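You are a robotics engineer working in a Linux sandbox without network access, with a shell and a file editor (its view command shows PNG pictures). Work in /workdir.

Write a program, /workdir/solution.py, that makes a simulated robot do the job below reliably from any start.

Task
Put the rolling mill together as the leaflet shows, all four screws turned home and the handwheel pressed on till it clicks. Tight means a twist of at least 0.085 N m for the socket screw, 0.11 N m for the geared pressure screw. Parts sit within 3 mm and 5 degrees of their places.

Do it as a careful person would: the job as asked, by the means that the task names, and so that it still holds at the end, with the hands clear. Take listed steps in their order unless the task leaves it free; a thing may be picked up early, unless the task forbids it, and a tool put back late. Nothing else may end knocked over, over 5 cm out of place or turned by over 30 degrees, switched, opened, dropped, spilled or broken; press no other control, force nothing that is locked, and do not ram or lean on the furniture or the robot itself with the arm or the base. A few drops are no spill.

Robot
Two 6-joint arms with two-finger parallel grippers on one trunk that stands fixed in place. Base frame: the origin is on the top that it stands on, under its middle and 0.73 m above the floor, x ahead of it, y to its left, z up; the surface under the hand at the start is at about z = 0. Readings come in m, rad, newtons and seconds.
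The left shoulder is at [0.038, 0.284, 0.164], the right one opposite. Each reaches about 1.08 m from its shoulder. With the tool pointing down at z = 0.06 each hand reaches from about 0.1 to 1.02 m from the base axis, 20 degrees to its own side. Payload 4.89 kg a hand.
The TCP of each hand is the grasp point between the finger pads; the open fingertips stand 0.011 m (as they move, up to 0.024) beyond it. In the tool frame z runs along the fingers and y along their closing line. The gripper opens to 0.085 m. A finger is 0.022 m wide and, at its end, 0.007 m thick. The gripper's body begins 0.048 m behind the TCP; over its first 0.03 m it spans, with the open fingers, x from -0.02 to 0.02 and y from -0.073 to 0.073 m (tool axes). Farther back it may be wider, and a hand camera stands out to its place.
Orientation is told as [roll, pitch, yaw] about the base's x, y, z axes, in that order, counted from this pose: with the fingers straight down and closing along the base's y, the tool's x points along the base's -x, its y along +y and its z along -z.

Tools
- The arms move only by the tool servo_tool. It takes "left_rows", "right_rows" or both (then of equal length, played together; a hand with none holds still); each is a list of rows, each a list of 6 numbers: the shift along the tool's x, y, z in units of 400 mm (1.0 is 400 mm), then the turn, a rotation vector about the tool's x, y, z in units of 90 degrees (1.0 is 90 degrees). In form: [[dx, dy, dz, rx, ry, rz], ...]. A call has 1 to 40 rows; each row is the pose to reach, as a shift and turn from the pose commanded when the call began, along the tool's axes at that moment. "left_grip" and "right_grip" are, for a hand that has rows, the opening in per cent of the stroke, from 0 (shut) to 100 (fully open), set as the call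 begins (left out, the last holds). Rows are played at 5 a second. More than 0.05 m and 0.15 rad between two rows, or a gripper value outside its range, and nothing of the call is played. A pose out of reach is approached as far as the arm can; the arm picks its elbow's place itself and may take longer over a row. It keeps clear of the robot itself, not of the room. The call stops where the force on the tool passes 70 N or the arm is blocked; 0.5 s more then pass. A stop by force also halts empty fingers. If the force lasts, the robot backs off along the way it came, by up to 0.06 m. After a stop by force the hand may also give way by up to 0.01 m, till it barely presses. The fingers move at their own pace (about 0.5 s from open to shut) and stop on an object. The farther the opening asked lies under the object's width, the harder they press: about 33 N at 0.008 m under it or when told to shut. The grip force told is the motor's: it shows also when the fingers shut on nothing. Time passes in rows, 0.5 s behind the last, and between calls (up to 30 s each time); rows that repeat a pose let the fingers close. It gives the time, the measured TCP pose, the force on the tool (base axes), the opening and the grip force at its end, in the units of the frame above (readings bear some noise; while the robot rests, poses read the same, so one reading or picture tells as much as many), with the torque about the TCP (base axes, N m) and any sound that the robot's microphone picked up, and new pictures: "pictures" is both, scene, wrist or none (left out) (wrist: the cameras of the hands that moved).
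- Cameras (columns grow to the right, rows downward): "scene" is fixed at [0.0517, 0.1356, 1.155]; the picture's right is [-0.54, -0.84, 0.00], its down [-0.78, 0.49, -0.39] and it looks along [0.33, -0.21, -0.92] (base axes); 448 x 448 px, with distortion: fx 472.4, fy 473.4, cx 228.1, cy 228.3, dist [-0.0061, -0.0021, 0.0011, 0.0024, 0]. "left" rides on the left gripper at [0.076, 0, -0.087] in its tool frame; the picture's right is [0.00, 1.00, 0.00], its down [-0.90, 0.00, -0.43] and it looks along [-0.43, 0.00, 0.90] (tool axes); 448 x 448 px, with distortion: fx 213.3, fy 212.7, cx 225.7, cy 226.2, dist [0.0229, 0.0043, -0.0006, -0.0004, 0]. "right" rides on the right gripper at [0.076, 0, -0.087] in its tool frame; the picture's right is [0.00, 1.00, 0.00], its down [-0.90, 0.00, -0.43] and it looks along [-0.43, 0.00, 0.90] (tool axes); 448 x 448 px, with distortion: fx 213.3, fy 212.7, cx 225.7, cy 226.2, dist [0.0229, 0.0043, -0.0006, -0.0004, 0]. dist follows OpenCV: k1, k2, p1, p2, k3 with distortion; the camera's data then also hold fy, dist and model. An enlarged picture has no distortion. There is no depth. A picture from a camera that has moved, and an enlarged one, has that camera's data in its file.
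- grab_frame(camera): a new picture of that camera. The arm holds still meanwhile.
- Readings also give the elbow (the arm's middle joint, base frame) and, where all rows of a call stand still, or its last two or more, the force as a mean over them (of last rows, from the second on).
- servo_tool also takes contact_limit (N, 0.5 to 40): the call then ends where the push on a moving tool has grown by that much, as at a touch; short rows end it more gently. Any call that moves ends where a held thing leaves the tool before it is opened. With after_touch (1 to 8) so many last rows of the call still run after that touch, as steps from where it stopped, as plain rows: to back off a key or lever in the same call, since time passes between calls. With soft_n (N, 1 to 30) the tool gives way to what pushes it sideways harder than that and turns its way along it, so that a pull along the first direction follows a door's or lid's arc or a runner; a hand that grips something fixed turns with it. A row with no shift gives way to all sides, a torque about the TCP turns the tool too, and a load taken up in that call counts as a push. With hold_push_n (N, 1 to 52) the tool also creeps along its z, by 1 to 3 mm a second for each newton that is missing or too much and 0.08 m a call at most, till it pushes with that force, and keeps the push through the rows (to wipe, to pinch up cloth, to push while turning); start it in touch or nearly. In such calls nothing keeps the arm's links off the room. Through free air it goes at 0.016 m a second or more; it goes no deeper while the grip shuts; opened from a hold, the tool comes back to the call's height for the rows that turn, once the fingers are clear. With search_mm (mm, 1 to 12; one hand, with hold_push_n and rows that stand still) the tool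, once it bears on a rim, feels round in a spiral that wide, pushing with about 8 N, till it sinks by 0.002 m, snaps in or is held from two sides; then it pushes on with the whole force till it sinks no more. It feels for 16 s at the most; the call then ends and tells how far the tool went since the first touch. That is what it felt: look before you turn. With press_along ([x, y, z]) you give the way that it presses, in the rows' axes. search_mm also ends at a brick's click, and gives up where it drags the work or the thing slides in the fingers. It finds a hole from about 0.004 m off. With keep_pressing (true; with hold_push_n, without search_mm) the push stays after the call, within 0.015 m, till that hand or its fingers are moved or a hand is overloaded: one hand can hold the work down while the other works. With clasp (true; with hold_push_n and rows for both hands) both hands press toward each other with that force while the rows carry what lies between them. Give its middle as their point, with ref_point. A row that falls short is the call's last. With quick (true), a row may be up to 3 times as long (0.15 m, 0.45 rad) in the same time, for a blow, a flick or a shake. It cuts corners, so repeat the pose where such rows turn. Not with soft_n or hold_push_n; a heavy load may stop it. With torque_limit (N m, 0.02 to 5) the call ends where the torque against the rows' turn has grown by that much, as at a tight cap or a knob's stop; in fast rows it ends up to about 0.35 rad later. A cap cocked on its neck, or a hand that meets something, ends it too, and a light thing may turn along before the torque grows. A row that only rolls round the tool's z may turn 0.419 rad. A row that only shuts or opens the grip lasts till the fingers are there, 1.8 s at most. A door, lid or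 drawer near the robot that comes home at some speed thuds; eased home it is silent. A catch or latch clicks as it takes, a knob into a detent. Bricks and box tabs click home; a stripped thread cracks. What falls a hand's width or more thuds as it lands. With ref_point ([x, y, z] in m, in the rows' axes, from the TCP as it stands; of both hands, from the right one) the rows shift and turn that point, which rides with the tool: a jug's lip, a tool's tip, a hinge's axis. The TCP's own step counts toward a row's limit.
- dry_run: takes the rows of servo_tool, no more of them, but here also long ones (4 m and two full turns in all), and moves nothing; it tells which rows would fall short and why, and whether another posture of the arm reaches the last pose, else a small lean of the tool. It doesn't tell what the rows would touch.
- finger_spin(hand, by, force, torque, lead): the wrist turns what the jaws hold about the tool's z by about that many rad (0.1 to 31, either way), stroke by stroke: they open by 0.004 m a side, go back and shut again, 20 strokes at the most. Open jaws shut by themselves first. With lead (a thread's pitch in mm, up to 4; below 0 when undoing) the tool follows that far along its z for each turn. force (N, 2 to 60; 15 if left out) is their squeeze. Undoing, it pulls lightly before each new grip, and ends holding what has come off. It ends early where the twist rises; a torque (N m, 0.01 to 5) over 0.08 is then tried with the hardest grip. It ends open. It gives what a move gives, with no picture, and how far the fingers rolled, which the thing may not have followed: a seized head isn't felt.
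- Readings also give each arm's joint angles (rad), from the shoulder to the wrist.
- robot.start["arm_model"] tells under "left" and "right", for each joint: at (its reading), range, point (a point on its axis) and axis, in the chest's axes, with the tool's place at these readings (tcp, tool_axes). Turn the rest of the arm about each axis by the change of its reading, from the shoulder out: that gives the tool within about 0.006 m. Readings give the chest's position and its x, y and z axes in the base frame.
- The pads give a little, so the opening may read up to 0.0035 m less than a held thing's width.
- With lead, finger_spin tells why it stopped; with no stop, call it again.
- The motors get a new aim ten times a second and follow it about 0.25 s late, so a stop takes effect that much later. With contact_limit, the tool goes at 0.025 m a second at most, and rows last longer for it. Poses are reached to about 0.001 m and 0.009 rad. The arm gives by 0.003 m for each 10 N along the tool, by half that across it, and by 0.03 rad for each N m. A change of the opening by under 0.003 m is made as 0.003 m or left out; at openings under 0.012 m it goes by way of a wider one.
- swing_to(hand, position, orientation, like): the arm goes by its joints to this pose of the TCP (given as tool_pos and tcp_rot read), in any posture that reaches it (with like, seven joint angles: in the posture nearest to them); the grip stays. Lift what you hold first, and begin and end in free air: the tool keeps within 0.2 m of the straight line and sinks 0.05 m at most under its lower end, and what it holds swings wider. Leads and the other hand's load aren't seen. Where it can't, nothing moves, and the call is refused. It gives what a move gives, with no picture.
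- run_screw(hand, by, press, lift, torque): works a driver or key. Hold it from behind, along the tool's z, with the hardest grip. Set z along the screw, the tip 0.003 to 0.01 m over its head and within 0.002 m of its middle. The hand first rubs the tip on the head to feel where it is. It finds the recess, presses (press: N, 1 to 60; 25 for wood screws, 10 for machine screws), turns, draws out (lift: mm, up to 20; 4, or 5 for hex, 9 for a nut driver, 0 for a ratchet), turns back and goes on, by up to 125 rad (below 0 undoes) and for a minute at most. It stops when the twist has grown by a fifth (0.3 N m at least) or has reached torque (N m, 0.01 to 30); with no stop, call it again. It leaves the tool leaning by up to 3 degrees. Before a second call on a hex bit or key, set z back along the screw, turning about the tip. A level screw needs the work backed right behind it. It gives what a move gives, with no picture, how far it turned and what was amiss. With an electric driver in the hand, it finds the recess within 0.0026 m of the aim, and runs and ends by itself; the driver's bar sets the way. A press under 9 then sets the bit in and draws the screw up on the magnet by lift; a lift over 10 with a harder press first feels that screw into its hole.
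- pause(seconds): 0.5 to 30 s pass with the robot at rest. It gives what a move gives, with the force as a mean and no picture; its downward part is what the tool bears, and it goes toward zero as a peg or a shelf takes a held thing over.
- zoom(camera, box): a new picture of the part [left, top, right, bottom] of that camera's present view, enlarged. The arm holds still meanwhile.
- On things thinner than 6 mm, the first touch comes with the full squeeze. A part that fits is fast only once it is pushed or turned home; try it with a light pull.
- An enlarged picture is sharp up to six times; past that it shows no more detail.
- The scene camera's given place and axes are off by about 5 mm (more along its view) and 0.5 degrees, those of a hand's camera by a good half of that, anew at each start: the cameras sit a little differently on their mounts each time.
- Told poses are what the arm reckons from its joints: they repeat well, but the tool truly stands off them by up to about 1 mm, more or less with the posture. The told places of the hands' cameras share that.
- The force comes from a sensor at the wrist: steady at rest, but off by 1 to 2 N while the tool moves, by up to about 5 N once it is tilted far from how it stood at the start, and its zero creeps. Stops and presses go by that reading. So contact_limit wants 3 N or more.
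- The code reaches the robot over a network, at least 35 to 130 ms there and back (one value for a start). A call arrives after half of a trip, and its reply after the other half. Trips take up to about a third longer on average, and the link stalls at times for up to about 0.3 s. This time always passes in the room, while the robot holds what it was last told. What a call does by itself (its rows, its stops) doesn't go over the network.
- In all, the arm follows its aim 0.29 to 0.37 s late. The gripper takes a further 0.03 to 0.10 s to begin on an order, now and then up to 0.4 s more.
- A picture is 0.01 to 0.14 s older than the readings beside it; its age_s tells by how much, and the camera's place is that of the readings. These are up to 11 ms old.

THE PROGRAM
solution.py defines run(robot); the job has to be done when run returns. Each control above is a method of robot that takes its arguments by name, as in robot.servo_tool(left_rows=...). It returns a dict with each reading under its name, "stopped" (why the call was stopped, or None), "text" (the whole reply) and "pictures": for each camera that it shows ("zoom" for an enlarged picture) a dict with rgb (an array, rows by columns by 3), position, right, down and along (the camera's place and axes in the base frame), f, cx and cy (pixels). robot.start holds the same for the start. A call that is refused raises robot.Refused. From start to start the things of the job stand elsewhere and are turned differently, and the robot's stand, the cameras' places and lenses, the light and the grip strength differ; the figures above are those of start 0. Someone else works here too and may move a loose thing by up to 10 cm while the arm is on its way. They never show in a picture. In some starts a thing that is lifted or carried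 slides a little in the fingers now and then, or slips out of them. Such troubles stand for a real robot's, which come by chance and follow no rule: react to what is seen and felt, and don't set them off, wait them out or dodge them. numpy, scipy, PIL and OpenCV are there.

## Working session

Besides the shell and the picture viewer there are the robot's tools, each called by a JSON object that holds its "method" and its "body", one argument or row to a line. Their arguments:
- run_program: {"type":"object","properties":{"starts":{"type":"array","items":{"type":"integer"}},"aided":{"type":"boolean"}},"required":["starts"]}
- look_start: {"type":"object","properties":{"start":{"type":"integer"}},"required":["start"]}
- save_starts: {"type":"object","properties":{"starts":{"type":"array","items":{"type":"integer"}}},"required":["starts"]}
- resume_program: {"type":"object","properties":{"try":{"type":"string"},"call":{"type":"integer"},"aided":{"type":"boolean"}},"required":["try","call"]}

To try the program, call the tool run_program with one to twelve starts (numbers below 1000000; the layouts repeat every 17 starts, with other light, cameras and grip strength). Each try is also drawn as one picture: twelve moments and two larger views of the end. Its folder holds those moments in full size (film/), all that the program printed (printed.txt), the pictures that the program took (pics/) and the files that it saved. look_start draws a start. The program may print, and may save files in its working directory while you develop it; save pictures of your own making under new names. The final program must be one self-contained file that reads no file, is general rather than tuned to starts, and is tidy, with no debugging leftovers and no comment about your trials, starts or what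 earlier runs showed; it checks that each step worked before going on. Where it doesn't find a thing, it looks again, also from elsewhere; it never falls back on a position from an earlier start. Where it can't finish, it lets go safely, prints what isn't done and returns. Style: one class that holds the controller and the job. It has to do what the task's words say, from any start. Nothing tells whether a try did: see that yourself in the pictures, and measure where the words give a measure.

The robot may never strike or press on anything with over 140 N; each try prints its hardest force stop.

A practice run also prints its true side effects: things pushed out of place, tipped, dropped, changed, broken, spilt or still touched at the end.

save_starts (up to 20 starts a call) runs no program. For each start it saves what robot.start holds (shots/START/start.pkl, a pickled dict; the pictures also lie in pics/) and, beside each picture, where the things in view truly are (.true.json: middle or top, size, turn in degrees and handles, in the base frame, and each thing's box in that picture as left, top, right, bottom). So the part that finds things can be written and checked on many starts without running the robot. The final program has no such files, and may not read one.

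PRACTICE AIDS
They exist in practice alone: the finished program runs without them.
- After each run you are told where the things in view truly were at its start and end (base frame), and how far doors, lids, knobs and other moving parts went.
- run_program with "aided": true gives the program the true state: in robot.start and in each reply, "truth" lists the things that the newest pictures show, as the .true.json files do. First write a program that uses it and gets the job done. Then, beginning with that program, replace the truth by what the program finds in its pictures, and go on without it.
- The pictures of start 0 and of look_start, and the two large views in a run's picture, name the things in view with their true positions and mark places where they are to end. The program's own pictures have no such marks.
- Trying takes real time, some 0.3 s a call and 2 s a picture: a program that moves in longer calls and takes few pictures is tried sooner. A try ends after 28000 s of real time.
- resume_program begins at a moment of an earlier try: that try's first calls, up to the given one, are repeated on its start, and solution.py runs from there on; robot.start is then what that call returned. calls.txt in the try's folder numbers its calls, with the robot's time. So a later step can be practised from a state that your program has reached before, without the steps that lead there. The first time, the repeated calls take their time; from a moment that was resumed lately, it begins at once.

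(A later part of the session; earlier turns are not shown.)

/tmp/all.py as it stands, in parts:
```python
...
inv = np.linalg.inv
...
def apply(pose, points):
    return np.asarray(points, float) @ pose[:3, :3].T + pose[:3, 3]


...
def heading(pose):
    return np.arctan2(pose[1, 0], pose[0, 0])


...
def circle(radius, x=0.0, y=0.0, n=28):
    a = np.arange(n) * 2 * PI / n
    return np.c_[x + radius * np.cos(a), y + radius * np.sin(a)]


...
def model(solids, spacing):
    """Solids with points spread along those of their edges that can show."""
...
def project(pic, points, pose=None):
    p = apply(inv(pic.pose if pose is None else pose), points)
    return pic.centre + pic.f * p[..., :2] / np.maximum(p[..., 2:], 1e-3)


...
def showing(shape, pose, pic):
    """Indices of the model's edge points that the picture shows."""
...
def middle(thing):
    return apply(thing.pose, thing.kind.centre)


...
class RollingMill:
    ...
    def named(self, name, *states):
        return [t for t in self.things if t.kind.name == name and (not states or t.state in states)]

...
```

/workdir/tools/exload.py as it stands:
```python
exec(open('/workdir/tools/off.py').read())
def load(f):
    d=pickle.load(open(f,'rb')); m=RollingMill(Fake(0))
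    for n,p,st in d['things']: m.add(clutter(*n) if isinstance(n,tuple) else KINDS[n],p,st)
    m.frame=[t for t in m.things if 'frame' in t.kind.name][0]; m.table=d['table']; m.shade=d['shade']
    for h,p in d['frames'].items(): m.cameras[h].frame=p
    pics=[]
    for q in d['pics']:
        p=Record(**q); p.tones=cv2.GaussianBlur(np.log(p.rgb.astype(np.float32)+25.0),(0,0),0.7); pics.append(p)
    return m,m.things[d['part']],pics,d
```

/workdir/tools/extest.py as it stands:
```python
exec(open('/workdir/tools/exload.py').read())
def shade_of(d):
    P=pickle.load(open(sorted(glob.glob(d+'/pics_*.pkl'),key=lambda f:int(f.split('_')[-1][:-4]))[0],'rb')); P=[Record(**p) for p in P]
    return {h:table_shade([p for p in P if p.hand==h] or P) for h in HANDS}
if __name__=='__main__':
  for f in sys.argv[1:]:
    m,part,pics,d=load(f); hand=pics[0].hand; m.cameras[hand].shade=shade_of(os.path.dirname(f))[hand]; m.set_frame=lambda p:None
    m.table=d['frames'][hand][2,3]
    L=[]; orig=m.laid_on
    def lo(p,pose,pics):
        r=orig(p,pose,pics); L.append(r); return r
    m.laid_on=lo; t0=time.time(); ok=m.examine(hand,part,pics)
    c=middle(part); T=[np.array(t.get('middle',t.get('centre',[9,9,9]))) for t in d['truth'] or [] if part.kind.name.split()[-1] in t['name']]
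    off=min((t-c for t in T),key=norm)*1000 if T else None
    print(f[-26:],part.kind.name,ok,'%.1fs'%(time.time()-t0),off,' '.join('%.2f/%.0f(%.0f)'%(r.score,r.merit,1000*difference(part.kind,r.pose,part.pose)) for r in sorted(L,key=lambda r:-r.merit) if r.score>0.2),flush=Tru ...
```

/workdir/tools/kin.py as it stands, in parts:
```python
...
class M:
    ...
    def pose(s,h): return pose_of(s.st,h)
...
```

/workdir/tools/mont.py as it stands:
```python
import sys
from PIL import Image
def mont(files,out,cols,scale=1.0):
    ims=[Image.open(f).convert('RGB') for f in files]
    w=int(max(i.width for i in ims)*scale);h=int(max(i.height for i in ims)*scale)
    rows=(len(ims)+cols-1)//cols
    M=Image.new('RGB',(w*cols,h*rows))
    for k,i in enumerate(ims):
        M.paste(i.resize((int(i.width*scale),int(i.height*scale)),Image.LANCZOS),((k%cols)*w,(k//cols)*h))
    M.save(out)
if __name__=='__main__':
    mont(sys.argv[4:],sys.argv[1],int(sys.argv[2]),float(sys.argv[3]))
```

```bash
cd /workdir && grep -A40 "STEP 15" runs/031_start25/log.txt | grep -v "travel.*True" | cut -c1-220 | head -40; grep -h "height" runs/031_start25/log.txt | cut -c1-100
```

```text
[1038 t1540 r2840] STEP 15 wheel
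[1039 t1545 r2848]  call servo_tool right {'right_grip': 37.64705882352941} w32.3 g0 F [ 0.5  0.3 -0.2] T [-0.04  0.06 -0.02] {}
[1049 t1558 r2871] examined wheel True [ 478.38 -275.     53.09] up [-0. -0.  1.] true off [-0.38 -1.   -0.09] 0.61/67(1) 0.52/51(322) 0.34/17(335) 0.29/11(339)
[1049 t1558 r2872] grip wheel right cost 1.01 open 32 tool z [-0. -0. -1.] at [ 499.28 -279.31  103.43]
[1050 t1560 r2875]  glide 39.7 None True err [-0.03 -0.09  0.43 -0.17 -0.23  0.14] F [0.9 0.6 0.4]
[1051 t1563 r2879]  glide 55.6 6 True err [ 0.18  0.1   0.23 -0.17 -0.23  0.08] F [0.6 0.5 0.3]
[1052 t1564 r2880]  glide 3.8 6 True err [0.28 0.2  0.43 0.29 0.4  0.14] F [ 0.2  0.2 -0.1]
[1053 t1565 r2882]  call servo_tool right {'right_grip': 0.0} w12.2 g34 F [ 0.6 -0.1 -0.2] T [-0.08  0.03 -0.02] {}
[1054 t1567 r2886]  glide 40.3 None True err [ 0.68  0.2  -0.17  0.29  0.4  -0.32] F [ 0.3  0.  -1.3]
[1057 t1571 r2897]  match wheel 1 score 0.65 at [ 378.9  -192.13   66.31] moved [-0.31 -0.14 -0.68 -0.02  0.11 -0.17]
[1058 t1571 r2898]  match bridged frame 1 score 0.64 at [378.91 -64.94  84.09] moved [ 1.25  0.04 -0.36  0.    0.   -0.01]
[1059 t1572 r2900]  glide 7.1 None True err [ 0.22  0.71 -0.02  0.08 -0.05 -0.14] F [-0.5 -1.  -2.8]
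[1060 t1573 r2902]  glide 4.8 6 True err [-0.43  0.32  0.16  0.08 -0.05 -0.14] F [-0.4 -1.  -2.5]
[1061 t1575 r2908]  glide 7.2 4 True err [-0.52 -0.08  0.34  0.1  -0.05 -0.22] F [-1.4 -0.7 -2.6]
[1062 t1576 r2912]  glide 12.1 8 True err [-0.33 -0.28  0.5  -0.17 -0.28  0.22] F [-0.4 -0.5 -2.7]
[1063 t1578 r2916]  glide 3.5 5 True err [-0.26 -0.8   0.08 -0.05 -0.21  0.09] F [-1.6 -1.2 -2.4]
[1063 t1578 r2916] inserted wheel
[1064 t1579 r2919]  call servo_tool right {'right_grip': 24.35294117647059} w21.7 g0 F [-0.4 -1.2 -1.5] T [ 0.13  0.15 -0.12] {}
[1065 t1581 r2921]  glide 29.9 10 True err [-0.12  0.63  0.35 -0.12 -0.16  0.15] F [-0.4 -0.9 -1.2]
[1066 t1582 r2922]  glide 40.3 None True err [ 0.29 -0.22 -0.46 -0.12 -0.12  0.03] F [-0.8 -0.2 -1.8]
[1067 t1582 r2923]  match bridged frame 1 score 0.37 at [378.57 -65.03  84.21] moved [ 0.91 -0.05 -0.23  0.    0.   -0.  ]
[1068 t1582 r2924]  match wheel 1 score 0.67 at [ 379.45 -157.17   66.09] moved [ 0.39 -1.11 -0.27  0.26  0.03  0.2 ]
[1068 t1582 r2924] height wheel [1.11 0.67] true off [-1.06 -1.93 -1.36]
[1069 t1583 r2926]  call servo_tool right {'right_grip': 16.47058823529412} w14.4 g0 F [-0.7 -0.2 -1.8] T [ 0.05  0.15 -0.03] {}
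[1073 t1591 r2938]  call servo_tool right {'contact_limit': 4} w14.4 g0 F [ 0.1 -1.3  1.3] T [-0.17 -0.07  0.02] {'stopped': 'touch'}
[1073 t1591 r2938]  glide 32.6 4 False err [ 1.43  0.19 -1.43 -0.09  0.23  0.01] F [ 0.1 -1.3  1.3]
[1074 t1595 r2946]  call servo_tool right {'contact_limit': 38} w9.9 g0 F [-1.1 -3.8  2.9] T [-0.19 -0.06  0.05] {'stopped': 'touch', 'heard': 'snap'}
[1074 t1595 r2946]  glide 17.0 38 False err [ 10.18  -0.41 -12.46   0.09   0.63  -0.15] F [-1.1 -3.8  2.9]
[1075 t1596 r2948]  glide 32.0 None True err [ 0.24  0.25  1.31 -0.06 -0.57  0.09] F [0.1 0.8 1.7]
[1076 t1596 r2950]  match bridged frame 1 score 0.55 at [376.66 -63.95  85.19] moved [-1.    1.03  0.74  0.    0.   -0.  ]
[1077 t1596 r2951]  match wheel 1 score 0.70 at [ 377.63 -154.5    67.01] moved [ 0.48  0.48 -0.32 -0.06  0.   -0.19]
[1077 t1596 r2951] height wheel [-0.48  0.7 ] true off [ 1.84  0.99 -1.33]
[1077 t1596 r2951] TROUBLE the wheel has not clicked on
[1078 t1598 r2954]  glide 30.0 15 True err [ 0.29 -0.1   0.28 -0.08  0.11 -0.08] F [0.2 0.3 1.5]
[1079 t1598 r2955]  match bridged frame 1 score 0.58 at [376.37 -64.05  84.97] moved [-1.29  0.93  0.53  0.    0.   -0.  ]
[1080 t1598 r2956]  match wheel 1 score 0.71 at [ 377.49 -154.77   66.76] moved [ 0.63  0.32 -0.36 -0.05  0.01  0.1 ]
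[105 t113 r256] height bearing [0.61 0.66] true off [-1.64 -0.35 -0.46]
[131 t147 r327] height bearing [0.33 0.67] true off [-1.47 -0.58 -0.34]
[157 t181 r379] height long roller [-1.03  0.56] true off [-1.11  0.02 -0.45]
[219 t274 r545] height saddle [0.93 0.71] true off [-1.4  -0.46  0.23]
[312 t399 r797] height saddle [0.82 0.69] true off [-1.4  -0.6   0.04]
[338 t430 r855] height short roller [-0.7   0.61] true off [-1.22  0.75 -0.34]
[364 t462 r918] height block [0.42 0.67] true off [-1.5  -0.45 -0.23]
[390 t493 r979] height block [0.43 0.76] true off [-1.7  -0.43 -0.13]
[417 t532 r1052] height guard [1.46 0.64] true off [-1.1   0.49  1.55]
[447 t568 r1114] height bridge [0.52 0.71] true off [-1.04 -0.19 -0.82]
[478 t610 r1190] height socket screw [5.66 0.52] true off [-2.24 -0.8   5.62]
[484 t617 r1199] height socket screw [5.45 0.44] true off [-1.17 -0.81  4.9 ]
[538 t718 r1366] height socket screw [0.45 0.47] true off [-1.08 -0.73 -1.24]
[543 t720 r1371] height socket screw [0.13 0.42] true off [-1.06 -0.73 -1.13]
[561 t745 r1415] height socket screw [-0.82  0.49] true off [-1.43 -0.47 -1.34]
[653 t895 r1672] height socket screw [4.31 0.55] true off [-1.07 -1.29  5.43]
[659 t902 r1682] height socket screw [5.67 0.42] true off [-0.49 -0.35  4.47]
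[716 t1010 r1877] height socket screw [0.46 0.46] true off [-0.82 -0.69 -1.16]
[743 t1049 r1951] height geared screw [7.5 0.8] true off [-1.59  0.01  6.61]
[749 t1058 r1964] height geared screw [7.28 0.71] true off [-0.86 -0.48  6.47]
[793 t1152 r2137] height geared screw [-0.07  0.72] true off [-1.01 -0.3  -1.47]
[874 t1277 r2376] height geared screw [7.44 0.89] true off [ 0.48 -1.44  7.33]
[880 t1284 r2389] height geared screw [7.06 0.83] true off [1.23 0.6  6.8 ]
[983 t1456 r2696] height geared screw [0.01 0.84] true off [ 1.07  0.48 -0.93]
[1038 t1540 r2840] height tee [1.03 0.69] true off [-0.22  0.5  -1.56]
[1068 t1582 r2924] height wheel [1.11 0.67] true off [-1.06 -1.93 -1.36]
[1077 t1596 r2951] height wheel [-0.48  0.7 ] true off [ 1.84  0.99 -1.33]
[1080 t1598 r2956] height wheel [-0.31  0.71] true off [ 2.14  1.08 -1.12]
[1088 t1607 r2976] height wheel [-0.29  0.69] true off [ 1.1   1.09 -1.18]
[1091 t1609 r2980] height wheel [-1.26  0.71] true off [ 1.13  1.82 -0.25]
[1099 t1618 r3000] height wheel [-1.99  0.67] true off [ 0.92  2.2  -0.2 ]
[1102 t1620 r3004] height wheel [-0.42  0.71] true off [ 0.89  0.93 -1.25]
[1110 t1628 r3024] height wheel [-0.5   0.68] true off [ 1.22  1.07 -1.28]
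[1113 t1630 r3028] height wheel [-1.88  0.7 ] true off [ 1.04  2.44 -0.23]
[1121 t1639 r3043] height wheel [-1.46  0.66] true off [ 1.04  1.78 -0.36]
[1124 t1641 r3047] height wheel [-1.66  0.7 ] true off [ 1.    2.15 -0.3 ]
[1132 t1650 r3063] height wheel [-0.2   0.66] true off [ 0.78  0.92 -1.14]
[1135 t1652 r3067] height wheel [-1.48  0.7 ] true off [ 0.9   1.92 -0.33]
[1143 t1660 r3083] height wheel [-0.23  0.68] true off [ 0.84  0.97 -1.28]
[1146 t1662 r3087] height wheel [-0.21  0.71] true off [ 0.91  0.96 -1.32]
[1154 t1671 r3102] height wheel [-0.38  0.68] true off [ 0.62  0.92 -1.14]
```

```bash
cd /workdir && for s in 17 19; do grep -B7 "missed the socket" runs/031_start$s/log.txt | grep -v "travel\|glide.*None\|examined\|TROUBLE" | cut -c1-190 | head -22; done; ls runs/031_start17/v | grep -E "^0(600|612|646)"; python tools/mont.py /tmp/m.png 4 0.8 runs/031_start17/v/0612_* runs/031_start17/v/0646_* runs/031_start19/v/0525_* runs/031_start19/v/0556_* runs/031_start27/v/0510_* runs/031_start25/v/0585_*
```

```text
[475 t620 r1216] grip socket screw left cost 3.60 open 30 tool z [-0.    0.16 -0.99] at [ 220.   -118.19   27.82]
[477 t624 r1222]  glide 56.4 6 True err [-0.3   0.6  -0.29  0.28 -0.04 -0.06] F [-0.6 -0.6 -0.2]
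[478 t626 r1223]  glide 4.3 6 True err [ 0.49  0.4  -0.77 -0.16  0.07  0.05] F [-0.2 -0.7  0.1]
[479 t626 r1225]  call servo_tool left {'left_grip': 0.0} w4.4 g28 F [ 0.2 -1.3  6.7] T [0.09 0.04 0.  ] {}
[480 t628 r1227]  call servo_tool left {'left_grip': 35.294117647058826} w30.0 g0 F [ 0.5 -0.2 -0.1] T [ 0.03  0.03 -0.01] {}
--
[646 t903 r1689] grip socket screw left cost 3.81 open 47 tool z [-0. -0. -1.] at [ 389.43 -324.19   30.94]
[648 t911 r1698]  call servo_tool left {'contact_limit': 6} w46.8 g0 F [ 0.1 -0.1  1.3] T [-0.01  0.01  0.  ] {'stopped': 'touch'}
[648 t911 r1698]  glide 56.2 6 False err [  0.05   0.22 -16.16   0.03   0.01   0.03] F [ 0.1 -0.1  1.3]
[649 t912 r1700]  call servo_tool left {'left_grip': 55.294117647058826} w46.8 g0 F [-0.3  0.   1.1] T [ 0.   -0.02  0.  ] {}
[525 t728 r1386] grip socket screw left cost 3.51 open 47 tool z [-0. -0. -1.] at [ 363.45 -287.19   30.97]
[527 t740 r1398]  call servo_tool left {'contact_limit': 6} w46.7 g0 F [-0.2  0.6  2.2] T [-0.01  0.    0.03] {'stopped': 'touch'}
[527 t740 r1398]  glide 55.8 6 False err [ -0.55   0.1  -15.83  -0.09  -0.17  -0.05] F [-0.2  0.6  2.2]
[528 t741 r1400]  call servo_tool left {'left_grip': 55.294117647058826} w46.7 g0 F [-0.1  0.5  1.8] T [-0.02  0.01  0.04] {}
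--
[540 t769 r1452] grip socket screw left cost 3.51 open 47 tool z [-0. -0. -1.] at [ 365.2  -286.48   31.4 ]
[542 t778 r1461]  call servo_tool left {'contact_limit': 6} w46.7 g0 F [0.  0.  2.2] T [ 0.04 -0.02  0.03] {'stopped': 'touch'}
[542 t778 r1461]  glide 55.8 6 False err [  0.31  -0.03 -15.3   -0.19   0.16   0.05] F [0.  0.  2.2]
[543 t779 r1463]  call servo_tool left {'left_grip': 55.294117647058826} w46.7 g0 F [-0.5  0.2  1.2] T [-0.01 -0.06  0.04] {}
--
[623 t891 r1664] grip socket screw right cost 4.50 open 47 tool z [-0. -0. -1.] at [ 363.1  -285.53   30.44]
[625 t900 r1672]  call servo_tool right {'contact_limit': 6} w47.2 g0 F [0.6 0.2 1.6] T [-0.01 -0.02 -0.01] {'stopped': 'touch'}
[625 t900 r1672]  glide 55.5 6 False err [ -0.6    0.03 -16.76  -0.03   0.16   0.12] F [0.6 0.2 1.6]
[626 t901 r1673]  call servo_tool right {'right_grip': 55.294117647058826} w47.2 g1 F [0.2 0.3 1. ] T [-0.02 -0.03 -0.01] {}
--
[645 t943 r1750] grip socket screw left cost 3.69 open 47 tool z [-0. -0. -1.] at [ 363.56 -287.17   30.86]
[646 t950 r1757]  call servo_tool left {'left_grip': 55.294117647058826} w46.7 g0 F [-0.4 -0.4  0.3] T [ 0.04 -0.03  0.02] {}
[648 t953 r1761]  call servo_tool left {'contact_limit': 6} w46.7 g0 F [-0.4  0.2  2.2] T [ 0.02 -0.01  0.01] {'stopped': 'touch'}
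[648 t953 r1761]  glide 56.0 6 False err [  0.34  -0.01 -15.94  -0.15  -0.11   0.29] F [-0.4  0.2  2.2]
[649 t954 r1764]  call servo_tool left {'left_grip': 55.294117647058826} w46.7 g0 F [-0.3  0.3  1.9] T [ 0.   -0.03  0.02] {}
0600_074a.jpg
0600_074b.jpg
0612_076a.jpg
0612_076b.jpg
0646_078a.jpg
0646_078b.jpg
```

View /tmp/m.png

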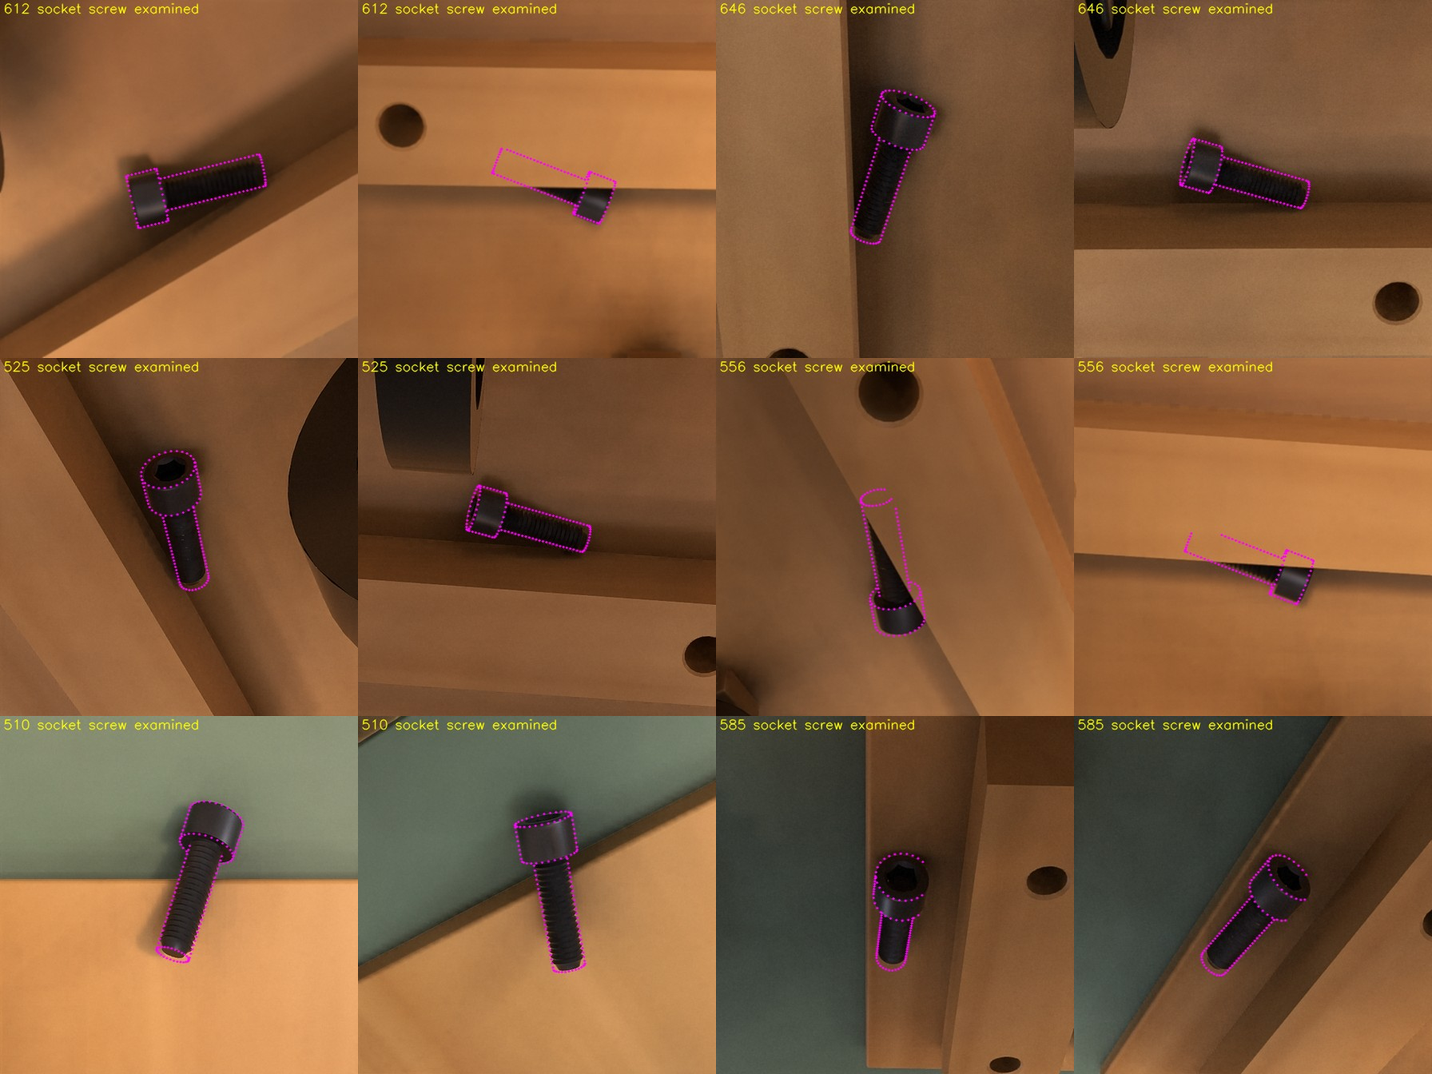

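```bash
cd /workdir && cat > /tmp/b.py <<'EOF'
__name__='x'; exec(open('/workdir/tools/extest.py').read())
def over(kd,pose,pic,txt=''):
    im=pic.rgb.copy(); sh=model(kd.solids,1.0); i=showing(sh,pose,pic)
    for x,y in project(pic,apply(pose,sh.points[i])): cv2.circle(im,(int(x*16),int(y*16)),16,(255,0,255),-1,cv2.LINE_AA,4)
    return im
rows=[]
for f in ['031_start17/ex_0612','031_start17/ex_0646','031_start19/ex_0525','031_start19/ex_0556','031_start27/ex_0510','031_start25/ex_0585']:
    m,part,pics,d=load(f'/workdir/runs/{f}.pkl'); b=m.named('board')[0]
    print(f,pics[0].hand,(b.pose[:3,3]*1000).round(1),np.degrees(heading(b.pose)).round(2),[(t['name'],t.get('middle',t.get('centre')),t.get('yaw')) for t in d['truth'] if 'board' in t['name']],(apply(inv(b.pose),middle(part))*1000).round(1))
    rows.append(np.hstack([over(b.kind,b.pose,p) for p in pics[-2:]]))
Image.fromarray(np.vstack([np.hstack(rows[i:i+2]) for i in (0,2,4)])).resize((1434,1075)).save('/tmp/m.png')
EOF
python /tmp/b.py
```

```text
031_start17/ex_0612 right [ 457.9 -289.6   -0.7] 1.4 [] [-70.  -32.8  10.5]
031_start17/ex_0646 left [ 457.9 -289.6   -0.7] 1.4 [] [-70.2 -32.7  10.3]
031_start19/ex_0525 left [ 432.8 -272.2   -0.1] -4.68 [] [-73.4 -20.3  10.4]
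031_start19/ex_0556 right [ 432.8 -272.2   -0.1] -4.68 [] [-72.2 -20.2  10.9]
031_start27/ex_0510 right [ 480.2 -577.3   -0.9] 0.3 [] [ -77.7 -186.5    4.4]
031_start25/ex_0585 right [ 473.1 -276.9   -0.4] -0.92 [] [-224.4 -122.2   10.4]
```

View /tmp/m.png

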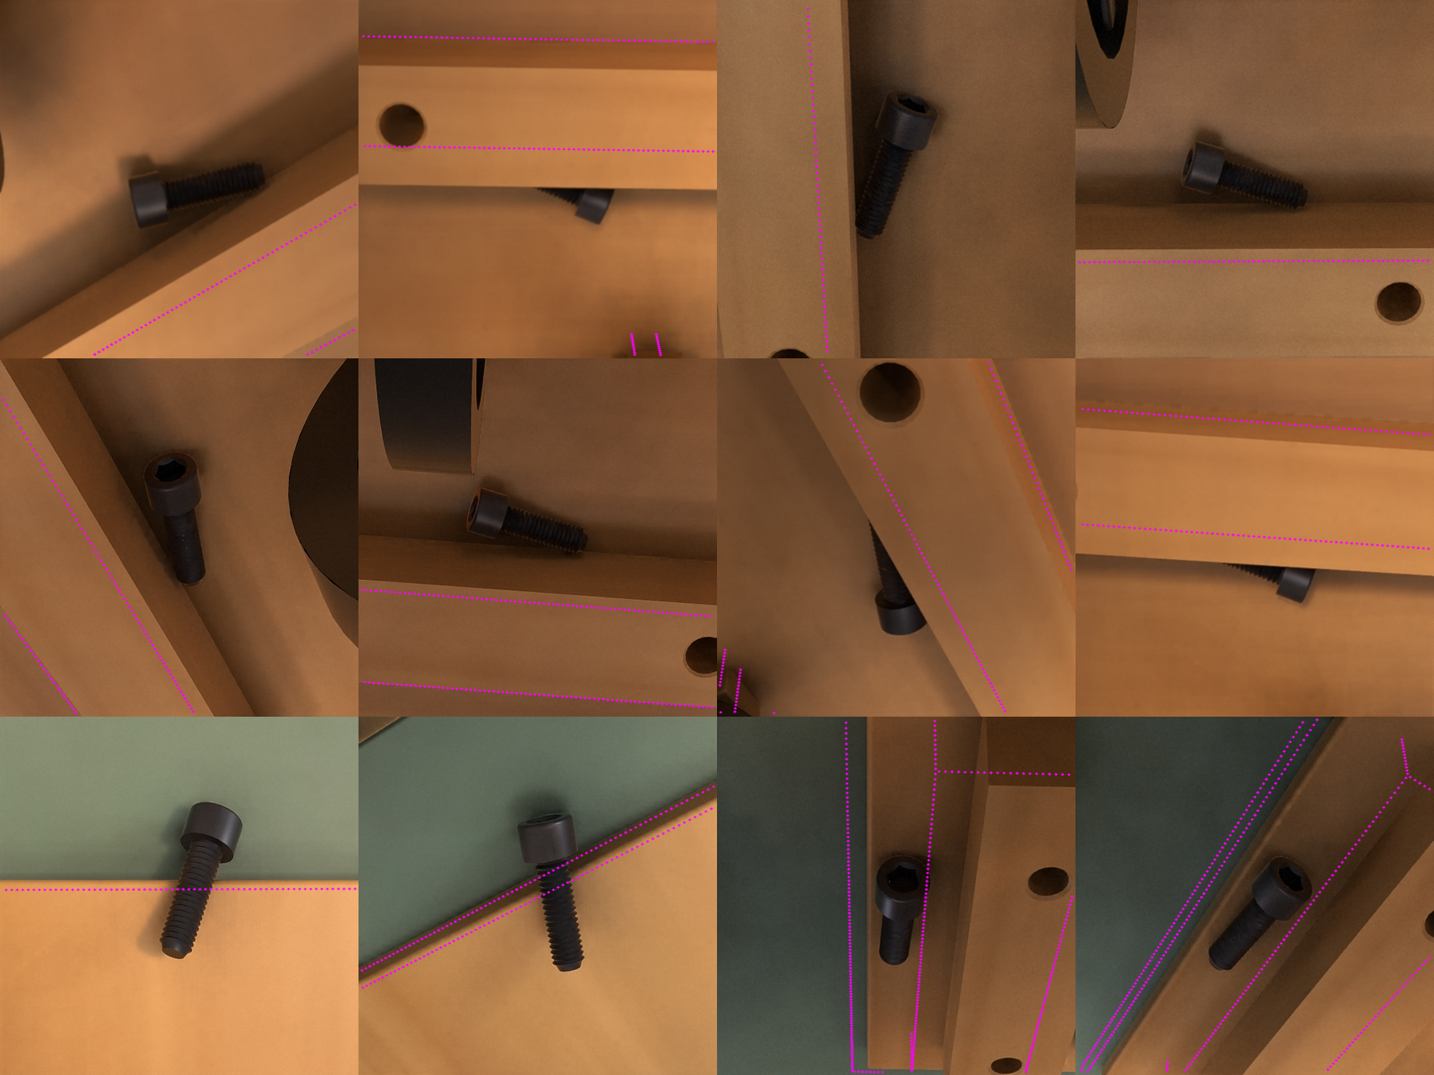

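```bash
cd /workdir && sed -n '/\[484 /,/\[561 /p' runs/031_start25/log.txt | grep " roll \|TROUBLE\|_grip': 0" | cut -c1-150 | tail -32; for s in 17 19 27; do echo $s; grep " roll " runs/031_start$s/log.txt | cut -c1-130 | tail -9; done; grep -h "_grip': 0.0" runs/031_start*/log.txt | grep -o " g[0-9]* " | sort | uniq -c | tr '\n' ' '
```

```text
[500 t653 r1249]  roll 5.00 {'torque_limit': 0.1} True went 4.99 F [-1.9 -2.4  0.9] Tz 0.010
[503 t659 r1256]  call servo_tool left {'left_grip': 0.0} w9.5 g34 F [-4.6 -3.2  0.8] T [ 0.01  0.2  -0.01] {}
[504 t662 r1262]  roll 5.00 {'torque_limit': 0.1} True went 5.00 F [-6.  -1.1  3.3] Tz 0.010
[507 t668 r1269]  call servo_tool left {'left_grip': 0.0} w9.1 g34 F [-6.2 -0.9  0.8] T [-0.11  0.13  0.  ] {}
[508 t672 r1279]  roll 5.00 {'torque_limit': 0.1} True went 5.00 F [-2.1 -1.9  0.4] Tz 0.010
[511 t678 r1288]  call servo_tool left {'left_grip': 0.0} w9.5 g34 F [-5.4 -1.5  0.9] T [0.02 0.3  0.01] {}
[513 t685 r1307]  roll 5.00 {'torque_limit': 0.1} True went 5.00 F [-6.2 -5.1  1. ] Tz -0.010
[516 t691 r1315]  call servo_tool left {'left_grip': 0.0} w9.9 g34 F [-8.1 -0.8  1.1] T [-0.16  0.26 -0.02] {}
[517 t692 r1317]  roll 5.00 {'torque_limit': 0.1} False went 0.18 F [-0.5  0.8  0.3] Tz 0.000
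[520 t695 r1322]  call servo_tool left {'left_grip': 0.0} w9.5 g34 F [-0.8  0.   0.3] T [0.01 0.03 0.01] {}
[521 t697 r1325]  roll 0.10 {} True went 0.10 F [1.2 0.3 0. ] Tz 0.000
[522 t698 r1328]  roll 0.10 {} True went 0.09 F [0.2 0.7 0.2] Tz 0.020
[523 t700 r1331]  roll 0.10 {} True went 0.10 F [0.9 0.1 0. ] Tz 0.020
[524 t701 r1335]  roll 0.10 {} True went 0.10 F [1.  0.  0.2] Tz 0.010
[525 t703 r1338]  roll 0.10 {} True went 0.10 F [0.3 0.  0.4] Tz 0.020
[526 t704 r1340]  roll 0.10 {} True went 0.10 F [0.5 0.9 0.6] Tz 0.010
[527 t706 r1344]  roll 0.10 {} True went 0.09 F [0.7 0.6 0.1] Tz 0.020
[528 t707 r1347]  roll 0.10 {} True went 0.10 F [0.4 0.3 0.2] Tz 0.020
[529 t708 r1350]  roll 0.10 {} True went 0.10 F [0.6 0.2 0.1] Tz 0.000
[530 t710 r1353]  roll 0.10 {} True went 0.10 F [-0.1 -0.5  0.1] Tz 0.010
[533 t713 r1358]  call servo_tool left {'left_grip': 0.0} w0.0 g24 F [-0.9  0.7  5.8] T [0.  0.1 0. ] {}
[535 t716 r1362] TROUBLE the socket screw is not turned home
[546 t724 r1375]  call servo_tool left {'left_grip': 0.0} w8.4 g34 F [-2.6 -0.2  0. ] T [0.  0.1 0. ] {}
[547 t727 r1383]  roll 5.00 {'torque_limit': 0.1} False went 1.90 F [ 0.7 -0.1  0.9] Tz 0.030
[550 t731 r1389]  call servo_tool left {'left_grip': 0.0} w9.5 g33 F [-2.  -0.5 -0.2] T [-0.04  0.05  0.02] {}
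[551 t733 r1391]  roll 0.10 {} True went 0.10 F [-0.3  0.3  0. ] Tz 0.120
[552 t735 r1395]  roll 0.30 {} True went 0.30 F [ 0.6 -0.1  0. ] Tz 0.020
[553 t736 r1397]  roll 0.10 {} True went 0.10 F [ 0.9 -0.6  0.1] Tz 0.000
[554 t738 r1400]  roll 0.10 {} True went 0.09 F [0.9 0.9 0.7] Tz -0.020
[555 t739 r1403]  roll 0.10 {} True went 0.10 F [0.4 0.1 0.3] Tz 0.000
[556 t740 r1406]  roll 0.10 {} True went 0.10 F [-2.4  0.7  0.8] Tz 0.120
[557 t743 r1410]  roll 0.30 {} True went 0.30 F [-2.9  1.1  0.8] Tz 0.130
17
[576 t794 r1497]  roll 0.10 {} True went 0.10 F [0.8 0.  0. ] Tz 0.010
[577 t795 r1501]  roll 0.10 {} True went 0.10 F [ 0.2 -0.2  0.7] Tz 0.020
[578 t796 r1505]  roll 0.10 {} True went 0.10 F [0.5 0.5 0. ] Tz 0.030
[579 t798 r1509]  roll 0.10 {} True went 0.10 F [ 0.5 -0.2  0.3] Tz 0.020
[580 t799 r1513]  roll 0.10 {} True went 0.10 F [2.9 0.8 0.7] Tz 0.030
[584 t806 r1524]  roll 5.00 {'torque_limit': 0.1} False went 1.53 F [ 0.7 -0.8  0.3] Tz -0.020
[588 t811 r1530]  roll 0.10 {} True went 0.10 F [ 0.  -3.9  0.9] Tz 0.050
[589 t812 r1533]  roll 0.10 {} True went 0.10 F [ 0.5 -3.9  0.2] Tz 0.120
[590 t815 r1537]  roll 0.30 {} True went 0.30 F [ 0.2 -3.7  0.3] Tz 0.130
19
[495 t673 r1288]  roll 0.10 {} True went 0.10 F [0.4 0.3 0. ] Tz 0.000
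[496 t675 r1290]  roll 0.10 {} True went 0.10 F [ 0.4  0.4 -0.9] Tz 0.010
[497 t676 r1293]  roll 0.10 {} True went 0.10 F [0.2 0.6 0. ] Tz 0.020
[498 t678 r1297]  roll 0.10 {} True went 0.10 F [ 0.7  1.  -0.1] Tz 0.020
[503 t687 r1313]  roll 5.00 {'torque_limit': 0.1} False went 3.45 F [0.7 0.5 0.3] Tz -0.040
[507 t693 r1322]  roll 0.10 {} True went 0.09 F [ 0.7  0.7 -0.5] Tz -0.050
[508 t695 r1325]  roll 0.10 {} True went 0.11 F [ 0.5  0.6 -0.6] Tz -0.030
[509 t696 r1328]  roll 0.10 {} True went 0.10 F [ 0.9  0.6 -1. ] Tz 0.100
[510 t698 r1332]  roll 0.30 {} True went 0.30 F [ 0.6  1.  -0.4] Tz 0.130
27
[485 t671 r1285]  roll 0.10 {} True went 0.10 F [0.5 0.1 0.2] Tz 0.020
[486 t672 r1288]  roll 0.10 {} True went 0.10 F [0.1 0.2 0.4] Tz 0.030
[487 t674 r1290]  roll 0.10 {} True went 0.10 F [ 0.3 -0.1 -0.1] Tz 0.020
[488 t675 r1293]  roll 0.10 {} True went 0.10 F [-0.1  0.2 -0.4] Tz 0.010
[489 t677 r1296]  roll 0.10 {} True went 0.10 F [ 0.6  0.4 -0.3] Tz 0.030
[494 t685 r1312]  roll 5.00 {'torque_limit': 0.1} False went 3.33 F [0.3 0.1 0.3] Tz 0.070
[498 t692 r1323]  roll 0.10 {} True went 0.10 F [ 0.1 -0.2  0. ] Tz 0.070
[499 t694 r1326]  roll 0.10 {} True went 0.10 F [0.  0.2 0.3] Tz 0.190
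[500 t696 r1331]  roll 0.30 {} True went 0.30 F [-0.6 -0.2  0.2] Tz 0.130
      1  g24        1  g26        1  g28        3  g31       21  g32       19  g33       47  g34        4  g35       21  g36        5  g37       19  g38  
```

```bash
cd /workdir && sed -n '/STEP 8/,/STEP 9/p' runs/031_start17/log.txt | grep -v "glide.*None\|'stopped': 'touch'\|travel" | cut -c1-170 | head -60;  sed -n '/\[243 /,/\[286 /p' runs/031_start17/log.txt | grep -v "glide.*None\|travel" | cut -c1-190 | head
```

```text
[341 t415 r834] STEP 8 guard
[342 t416 r835]  call servo_tool left {'left_grip': 87.05882352941177} w74.7 g0 F [ 0.7 -0.1 -0.2] T [ 0.04  0.07 -0.01] {}
[348 t422 r845] examined guard True [455.54 237.2   58.56] up [0. 0. 1.] true off [ 0.46 -0.2   0.44] 0.74/142(0) 0.74/142(0) 0.58/113(315) 0.58/113(315)
[348 t422 r845] grip guard left cost 0.07 open 74 tool z [-0.  0. -1.] at [455.54 237.2  114.92]
[350 t426 r851]  glide 56.0 6 True err [-0.23 -0.16  0.02  0.11  0.    0.14] F [0.5 0.1 0.6]
[351 t427 r852]  glide 4.0 6 True err [-0.3  -0.28  0.52  0.11  0.    0.14] F [ 0.6 -0.1  1.1]
[352 t429 r856]  call servo_tool left {'left_grip': 0.0} w54.0 g32 F [0.2 0.1 0.5] T [-0.02 -0.01  0.01] {}
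[356 t435 r870]  match guard 1 score 0.30 at [377.7   -9.31 208.66] moved [ 0.38  0.89  1.3   0.05  0.25 -0.03]
[357 t435 r872]  match frame 1 score 0.53 at [377.46 -65.07  67.67] moved [ 0.35 -0.17 -0.26 -0.   -0.   -0.01]
[359 t437 r876]  glide 18.1 6 False err [  0.06   0.64 -17.59  -0.14  -0.14  -0.24] F [ 0.5 -0.1  0.8]
[360 t439 r879]  glide 25.1 4 False err [  0.01   0.64 -25.09  -0.14  -0.14  -0.24] F [ 0.7 -0.1  0.5]
[362 t440 r884]  glide 17.1 6 False err [ -1.54   0.84 -16.78  -0.14  -0.26  -0.24] F [0.  0.3 0. ]
[363 t442 r887]  glide 24.3 4 False err [ -2.78   0.34 -24.17  -0.13   0.14   0.28] F [0.8 0.3 0.2]
[365 t444 r891]  glide 16.3 6 False err [  3.07   0.23 -15.4   -0.13   0.09   0.16] F [-0.2  0.  -0.6]
[366 t446 r896]  glide 23.1 4 False err [  3.94   0.02 -18.11   0.27   0.14   0.22] F [-0.1  0.7  1. ]
[368 t448 r902]  glide 9.4 6 False err [-1.09  2.01 -6.48  0.27  0.14  0.05] F [ 0.1  0.2 -1.3]
[369 t452 r909]  glide 14.2 4 True err [-1.27  1.08  0.02  0.27  0.14  0.05] F [-0.1  0.  -0.6]
[370 t456 r920]  glide 105.0 8 False err [ -0.64   0.93 -16.28   0.27   0.09   0.05] F [0.6 0.2 1.1]
[371 t462 r935]  glide 121.8 20 True err [-0.18 -0.03  0.11  0.19  0.06  0.03] F [ 0.2  0.5 -1.9]
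[372 t462 r937]  match guard 1 score 0.24 at [374.85  -8.8  209.9 ] moved [ 0.86 -1.12  0.35 -0.09  1.2  -0.03]
[373 t462 r938]  match frame 1 score 0.40 at [377.48 -65.23  67.64] moved [ 0.37 -0.33 -0.28 -0.   -0.   -0.02]
[375 t464 r943]  glide 18.0 6 True err [ 0.05 -0.44  0.06 -0.05  0.14  0.01] F [ 0.   0.8 -0.8]
[376 t466 r947]  glide 7.5 4 True err [-0.06  0.25  0.26 -0.05  0.08  0.01] F [ 0.3  0.6 -0.8]
[377 t471 r957]  glide 104.7 8 False err [ -0.57  -0.22 -16.23  -0.16  -0.03   0.01] F [0.3 0.  0.1]
[378 t476 r968]  glide 121.6 20 True err [ 0.03 -0.44 -0.13 -0.12 -0.03  0.01] F [ 0.1  0.  -1.8]
[379 t476 r970]  match guard 1 score 0.15 at [376.56  -9.47 210.09] moved [ 0.06 -0.34  0.09  0.02  1.21 -0.03]
[380 t476 r971]  match frame 1 score 0.45 at [377.42 -65.19  67.66] moved [ 0.31 -0.29 -0.27  0.   -0.   -0.01]
[382 t479 r976]  glide 18.6 6 True err [-0.07 -0.1  -0.34  0.08  0.26 -0.01] F [ 0.3  1.6 -0.5]
[383 t481 r981]  glide 7.8 4 True err [-0.15  0.19  0.37  0.08 -0.03 -0.07] F [ 0.   0.7 -0.4]
[384 t486 r991]  glide 104.6 8 False err [ -0.82   0.22 -16.12   0.08  -0.14  -0.07] F [0.7 0.1 1.2]
[385 t491 r1002]  glide 121.7 20 True err [ 0.3  -0.12 -0.07  0.06 -0.16 -0.05] F [-0.3 -0.3 -2.2]
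[385 t491 r1002] TROUBLE the guard does not go in
[385 t491 r1002] put down [455.54 237.2  114.92] z [-0.  0. -1.]
[388 t498 r1015]  glide 37.2 5 False err [-0.05  0.04 -8.45 -0.02 -0.1   0.05] F [ 0.5 -0.3  0. ]
[389 t499 r1017]  call servo_tool left {'left_grip': 87.05882352941177} w74.7 g0 F [0.4 0.  0. ] T [ 0.02  0.04 -0.01] {}
[397 t509 r1034] examined guard True [455.37 233.11  59.43] up [ 0. -0.  1.] true off [ 1.63  0.89 -0.43] 0.66/182(0) 0.66/182(0) 0.66/182(0) 0.50/119(314)
[397 t509 r1034] grip guard left cost 0.15 open 74 tool z [ 0.  0. -1.] at [455.37 233.11 115.79]
[399 t514 r1039]  glide 55.8 6 True err [-0.01  0.21 -0.31  0.17 -0.06  0.09] F [ 0.1  0.2 -0.1]
[400 t515 r1041]  glide 4.3 6 True err [-0.11  0.19  0.39  0.17 -0.06  0.09] F [-0.1 -0.5 -0.1]
[401 t517 r1044]  call servo_tool left {'left_grip': 0.0} w54.0 g32 F [-0.5 -0.3  0.1] T [ 0.05 -0.07  0.  ] {}
[407 t529 r1069]  match guard 1 score 0.73 at [377.02  -8.43 209.4 ] moved [-0.28  0.41  1.13 -0.04  0.3   0.  ]
[408 t529 r1070]  match frame 1 score 0.58 at [376.94 -64.71  68.42] moved [-0.17  0.18  0.5  -0.   -0.    0.03]
[410 t531 r1075]  glide 18.3 6 True err [-0.39 -0.45 -0.07  0.09  0.18  0.04] F [-0.1 -0.2 -0.9]
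[411 t533 r1079]  glide 7.6 4 True err [ 0.53 -0.43  0.02  0.09  0.18  0.04] F [ 0.   0.  -0.9]
[412 t538 r1089]  glide 105.0 8 True err [-0.08 -0.34  0.02  0.09  0.18  0.04] F [ 0.3 -0.2 -0.6]
[413 t540 r1092]  glide 5.5 5 False err [-0.17 -0.16 -3.16 -0.05  0.14  0.03] F [ 0.2 -0.4  0.6]
[413 t540 r1092] inserted guard
[414 t541 r1093]  call servo_tool left {'left_grip': 73.52941176470588} w62.4 g0 F [ 0.  -0.3  0.2] T [ 0.04 -0.02  0.  ] {}
[415 t543 r1096]  glide 29.9 10 True err [-0.42  0.08 -0.03 -0.15 -0.41  0.02] F [ 0.4 -0.1 -0.6]
[417 t544 r1099]  match frame 1 score 0.57 at [376.99 -64.4   68.33] moved [-0.13  0.49  0.41  0.   -0.   -0.  ]
[418 t544 r1100]  match guard 1 score 0.72 at [377.12  -8.5   69.76] moved [ 0.16 -0.09 -0.18 -0.09  0.29  0.26]
[418 t544 r1100] height guard [-0.18  0.72] true off [ 1.04 -1.59  1.06]
[418 t544 r1100] CHECKPOINT 9
[418 t544 r1100] STEP 9 bridge
[244 t300 r591] examined block True [246.62   5.93   8.45] up [0. 0. 1.] true off [1.38 1.07 0.55] 0.66/151(0) 0.50/112(314) 0.22/-10(309) 0.19/-21(25)
[244 t300 r591] grip block left cost 0.62 open 51 tool z [-0.  0. -1.] at [246.62   5.93  32.29]
[246 t305 r597]  glide 56.2 6 True err [ 0.04 -0.14 -0.01  0.17  0.11  0.11] F [ 0.1 -0.4  0.5]
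[247 t306 r599]  glide 4.0 6 True err [ 0.21 -0.28 -0.41  0.06  0.11  0.11] F [-0.4 -0.3  0.5]
[248 t308 r601]  call servo_tool left {'left_grip': 0.0} w0.0 g26 F [-0.2  0.1  0.6] T [-0.01 -0.03  0.02] {}
[249 t309 r602]  call servo_tool left {'left_grip': 60.0} w50.8 g0 F [-0.4  0.1  0.5] T [-0.01 -0.06  0.02] {}
[250 t311 r605] TROUBLE the fingers missed the block
[251 t313 r607]  glide 30.0 15 True err [ 0.22  0.05 -0.1  -0.    0.   -0.  ] F [ 0.   0.  -0.2]
[257 t320 r624] examined block True [475.54 -30.47   8.03] up [ 0. -0.  1.] true off [0.46 0.47 0.97] 0.61/131(1) 0.59/127(1) 0.42/77(314) 0.18/-28(307)
[257 t320 r624] grip block left cost 0.61 open 51 tool z [-0.  0. -1.] at [475.54 -30.47  31.87]
```

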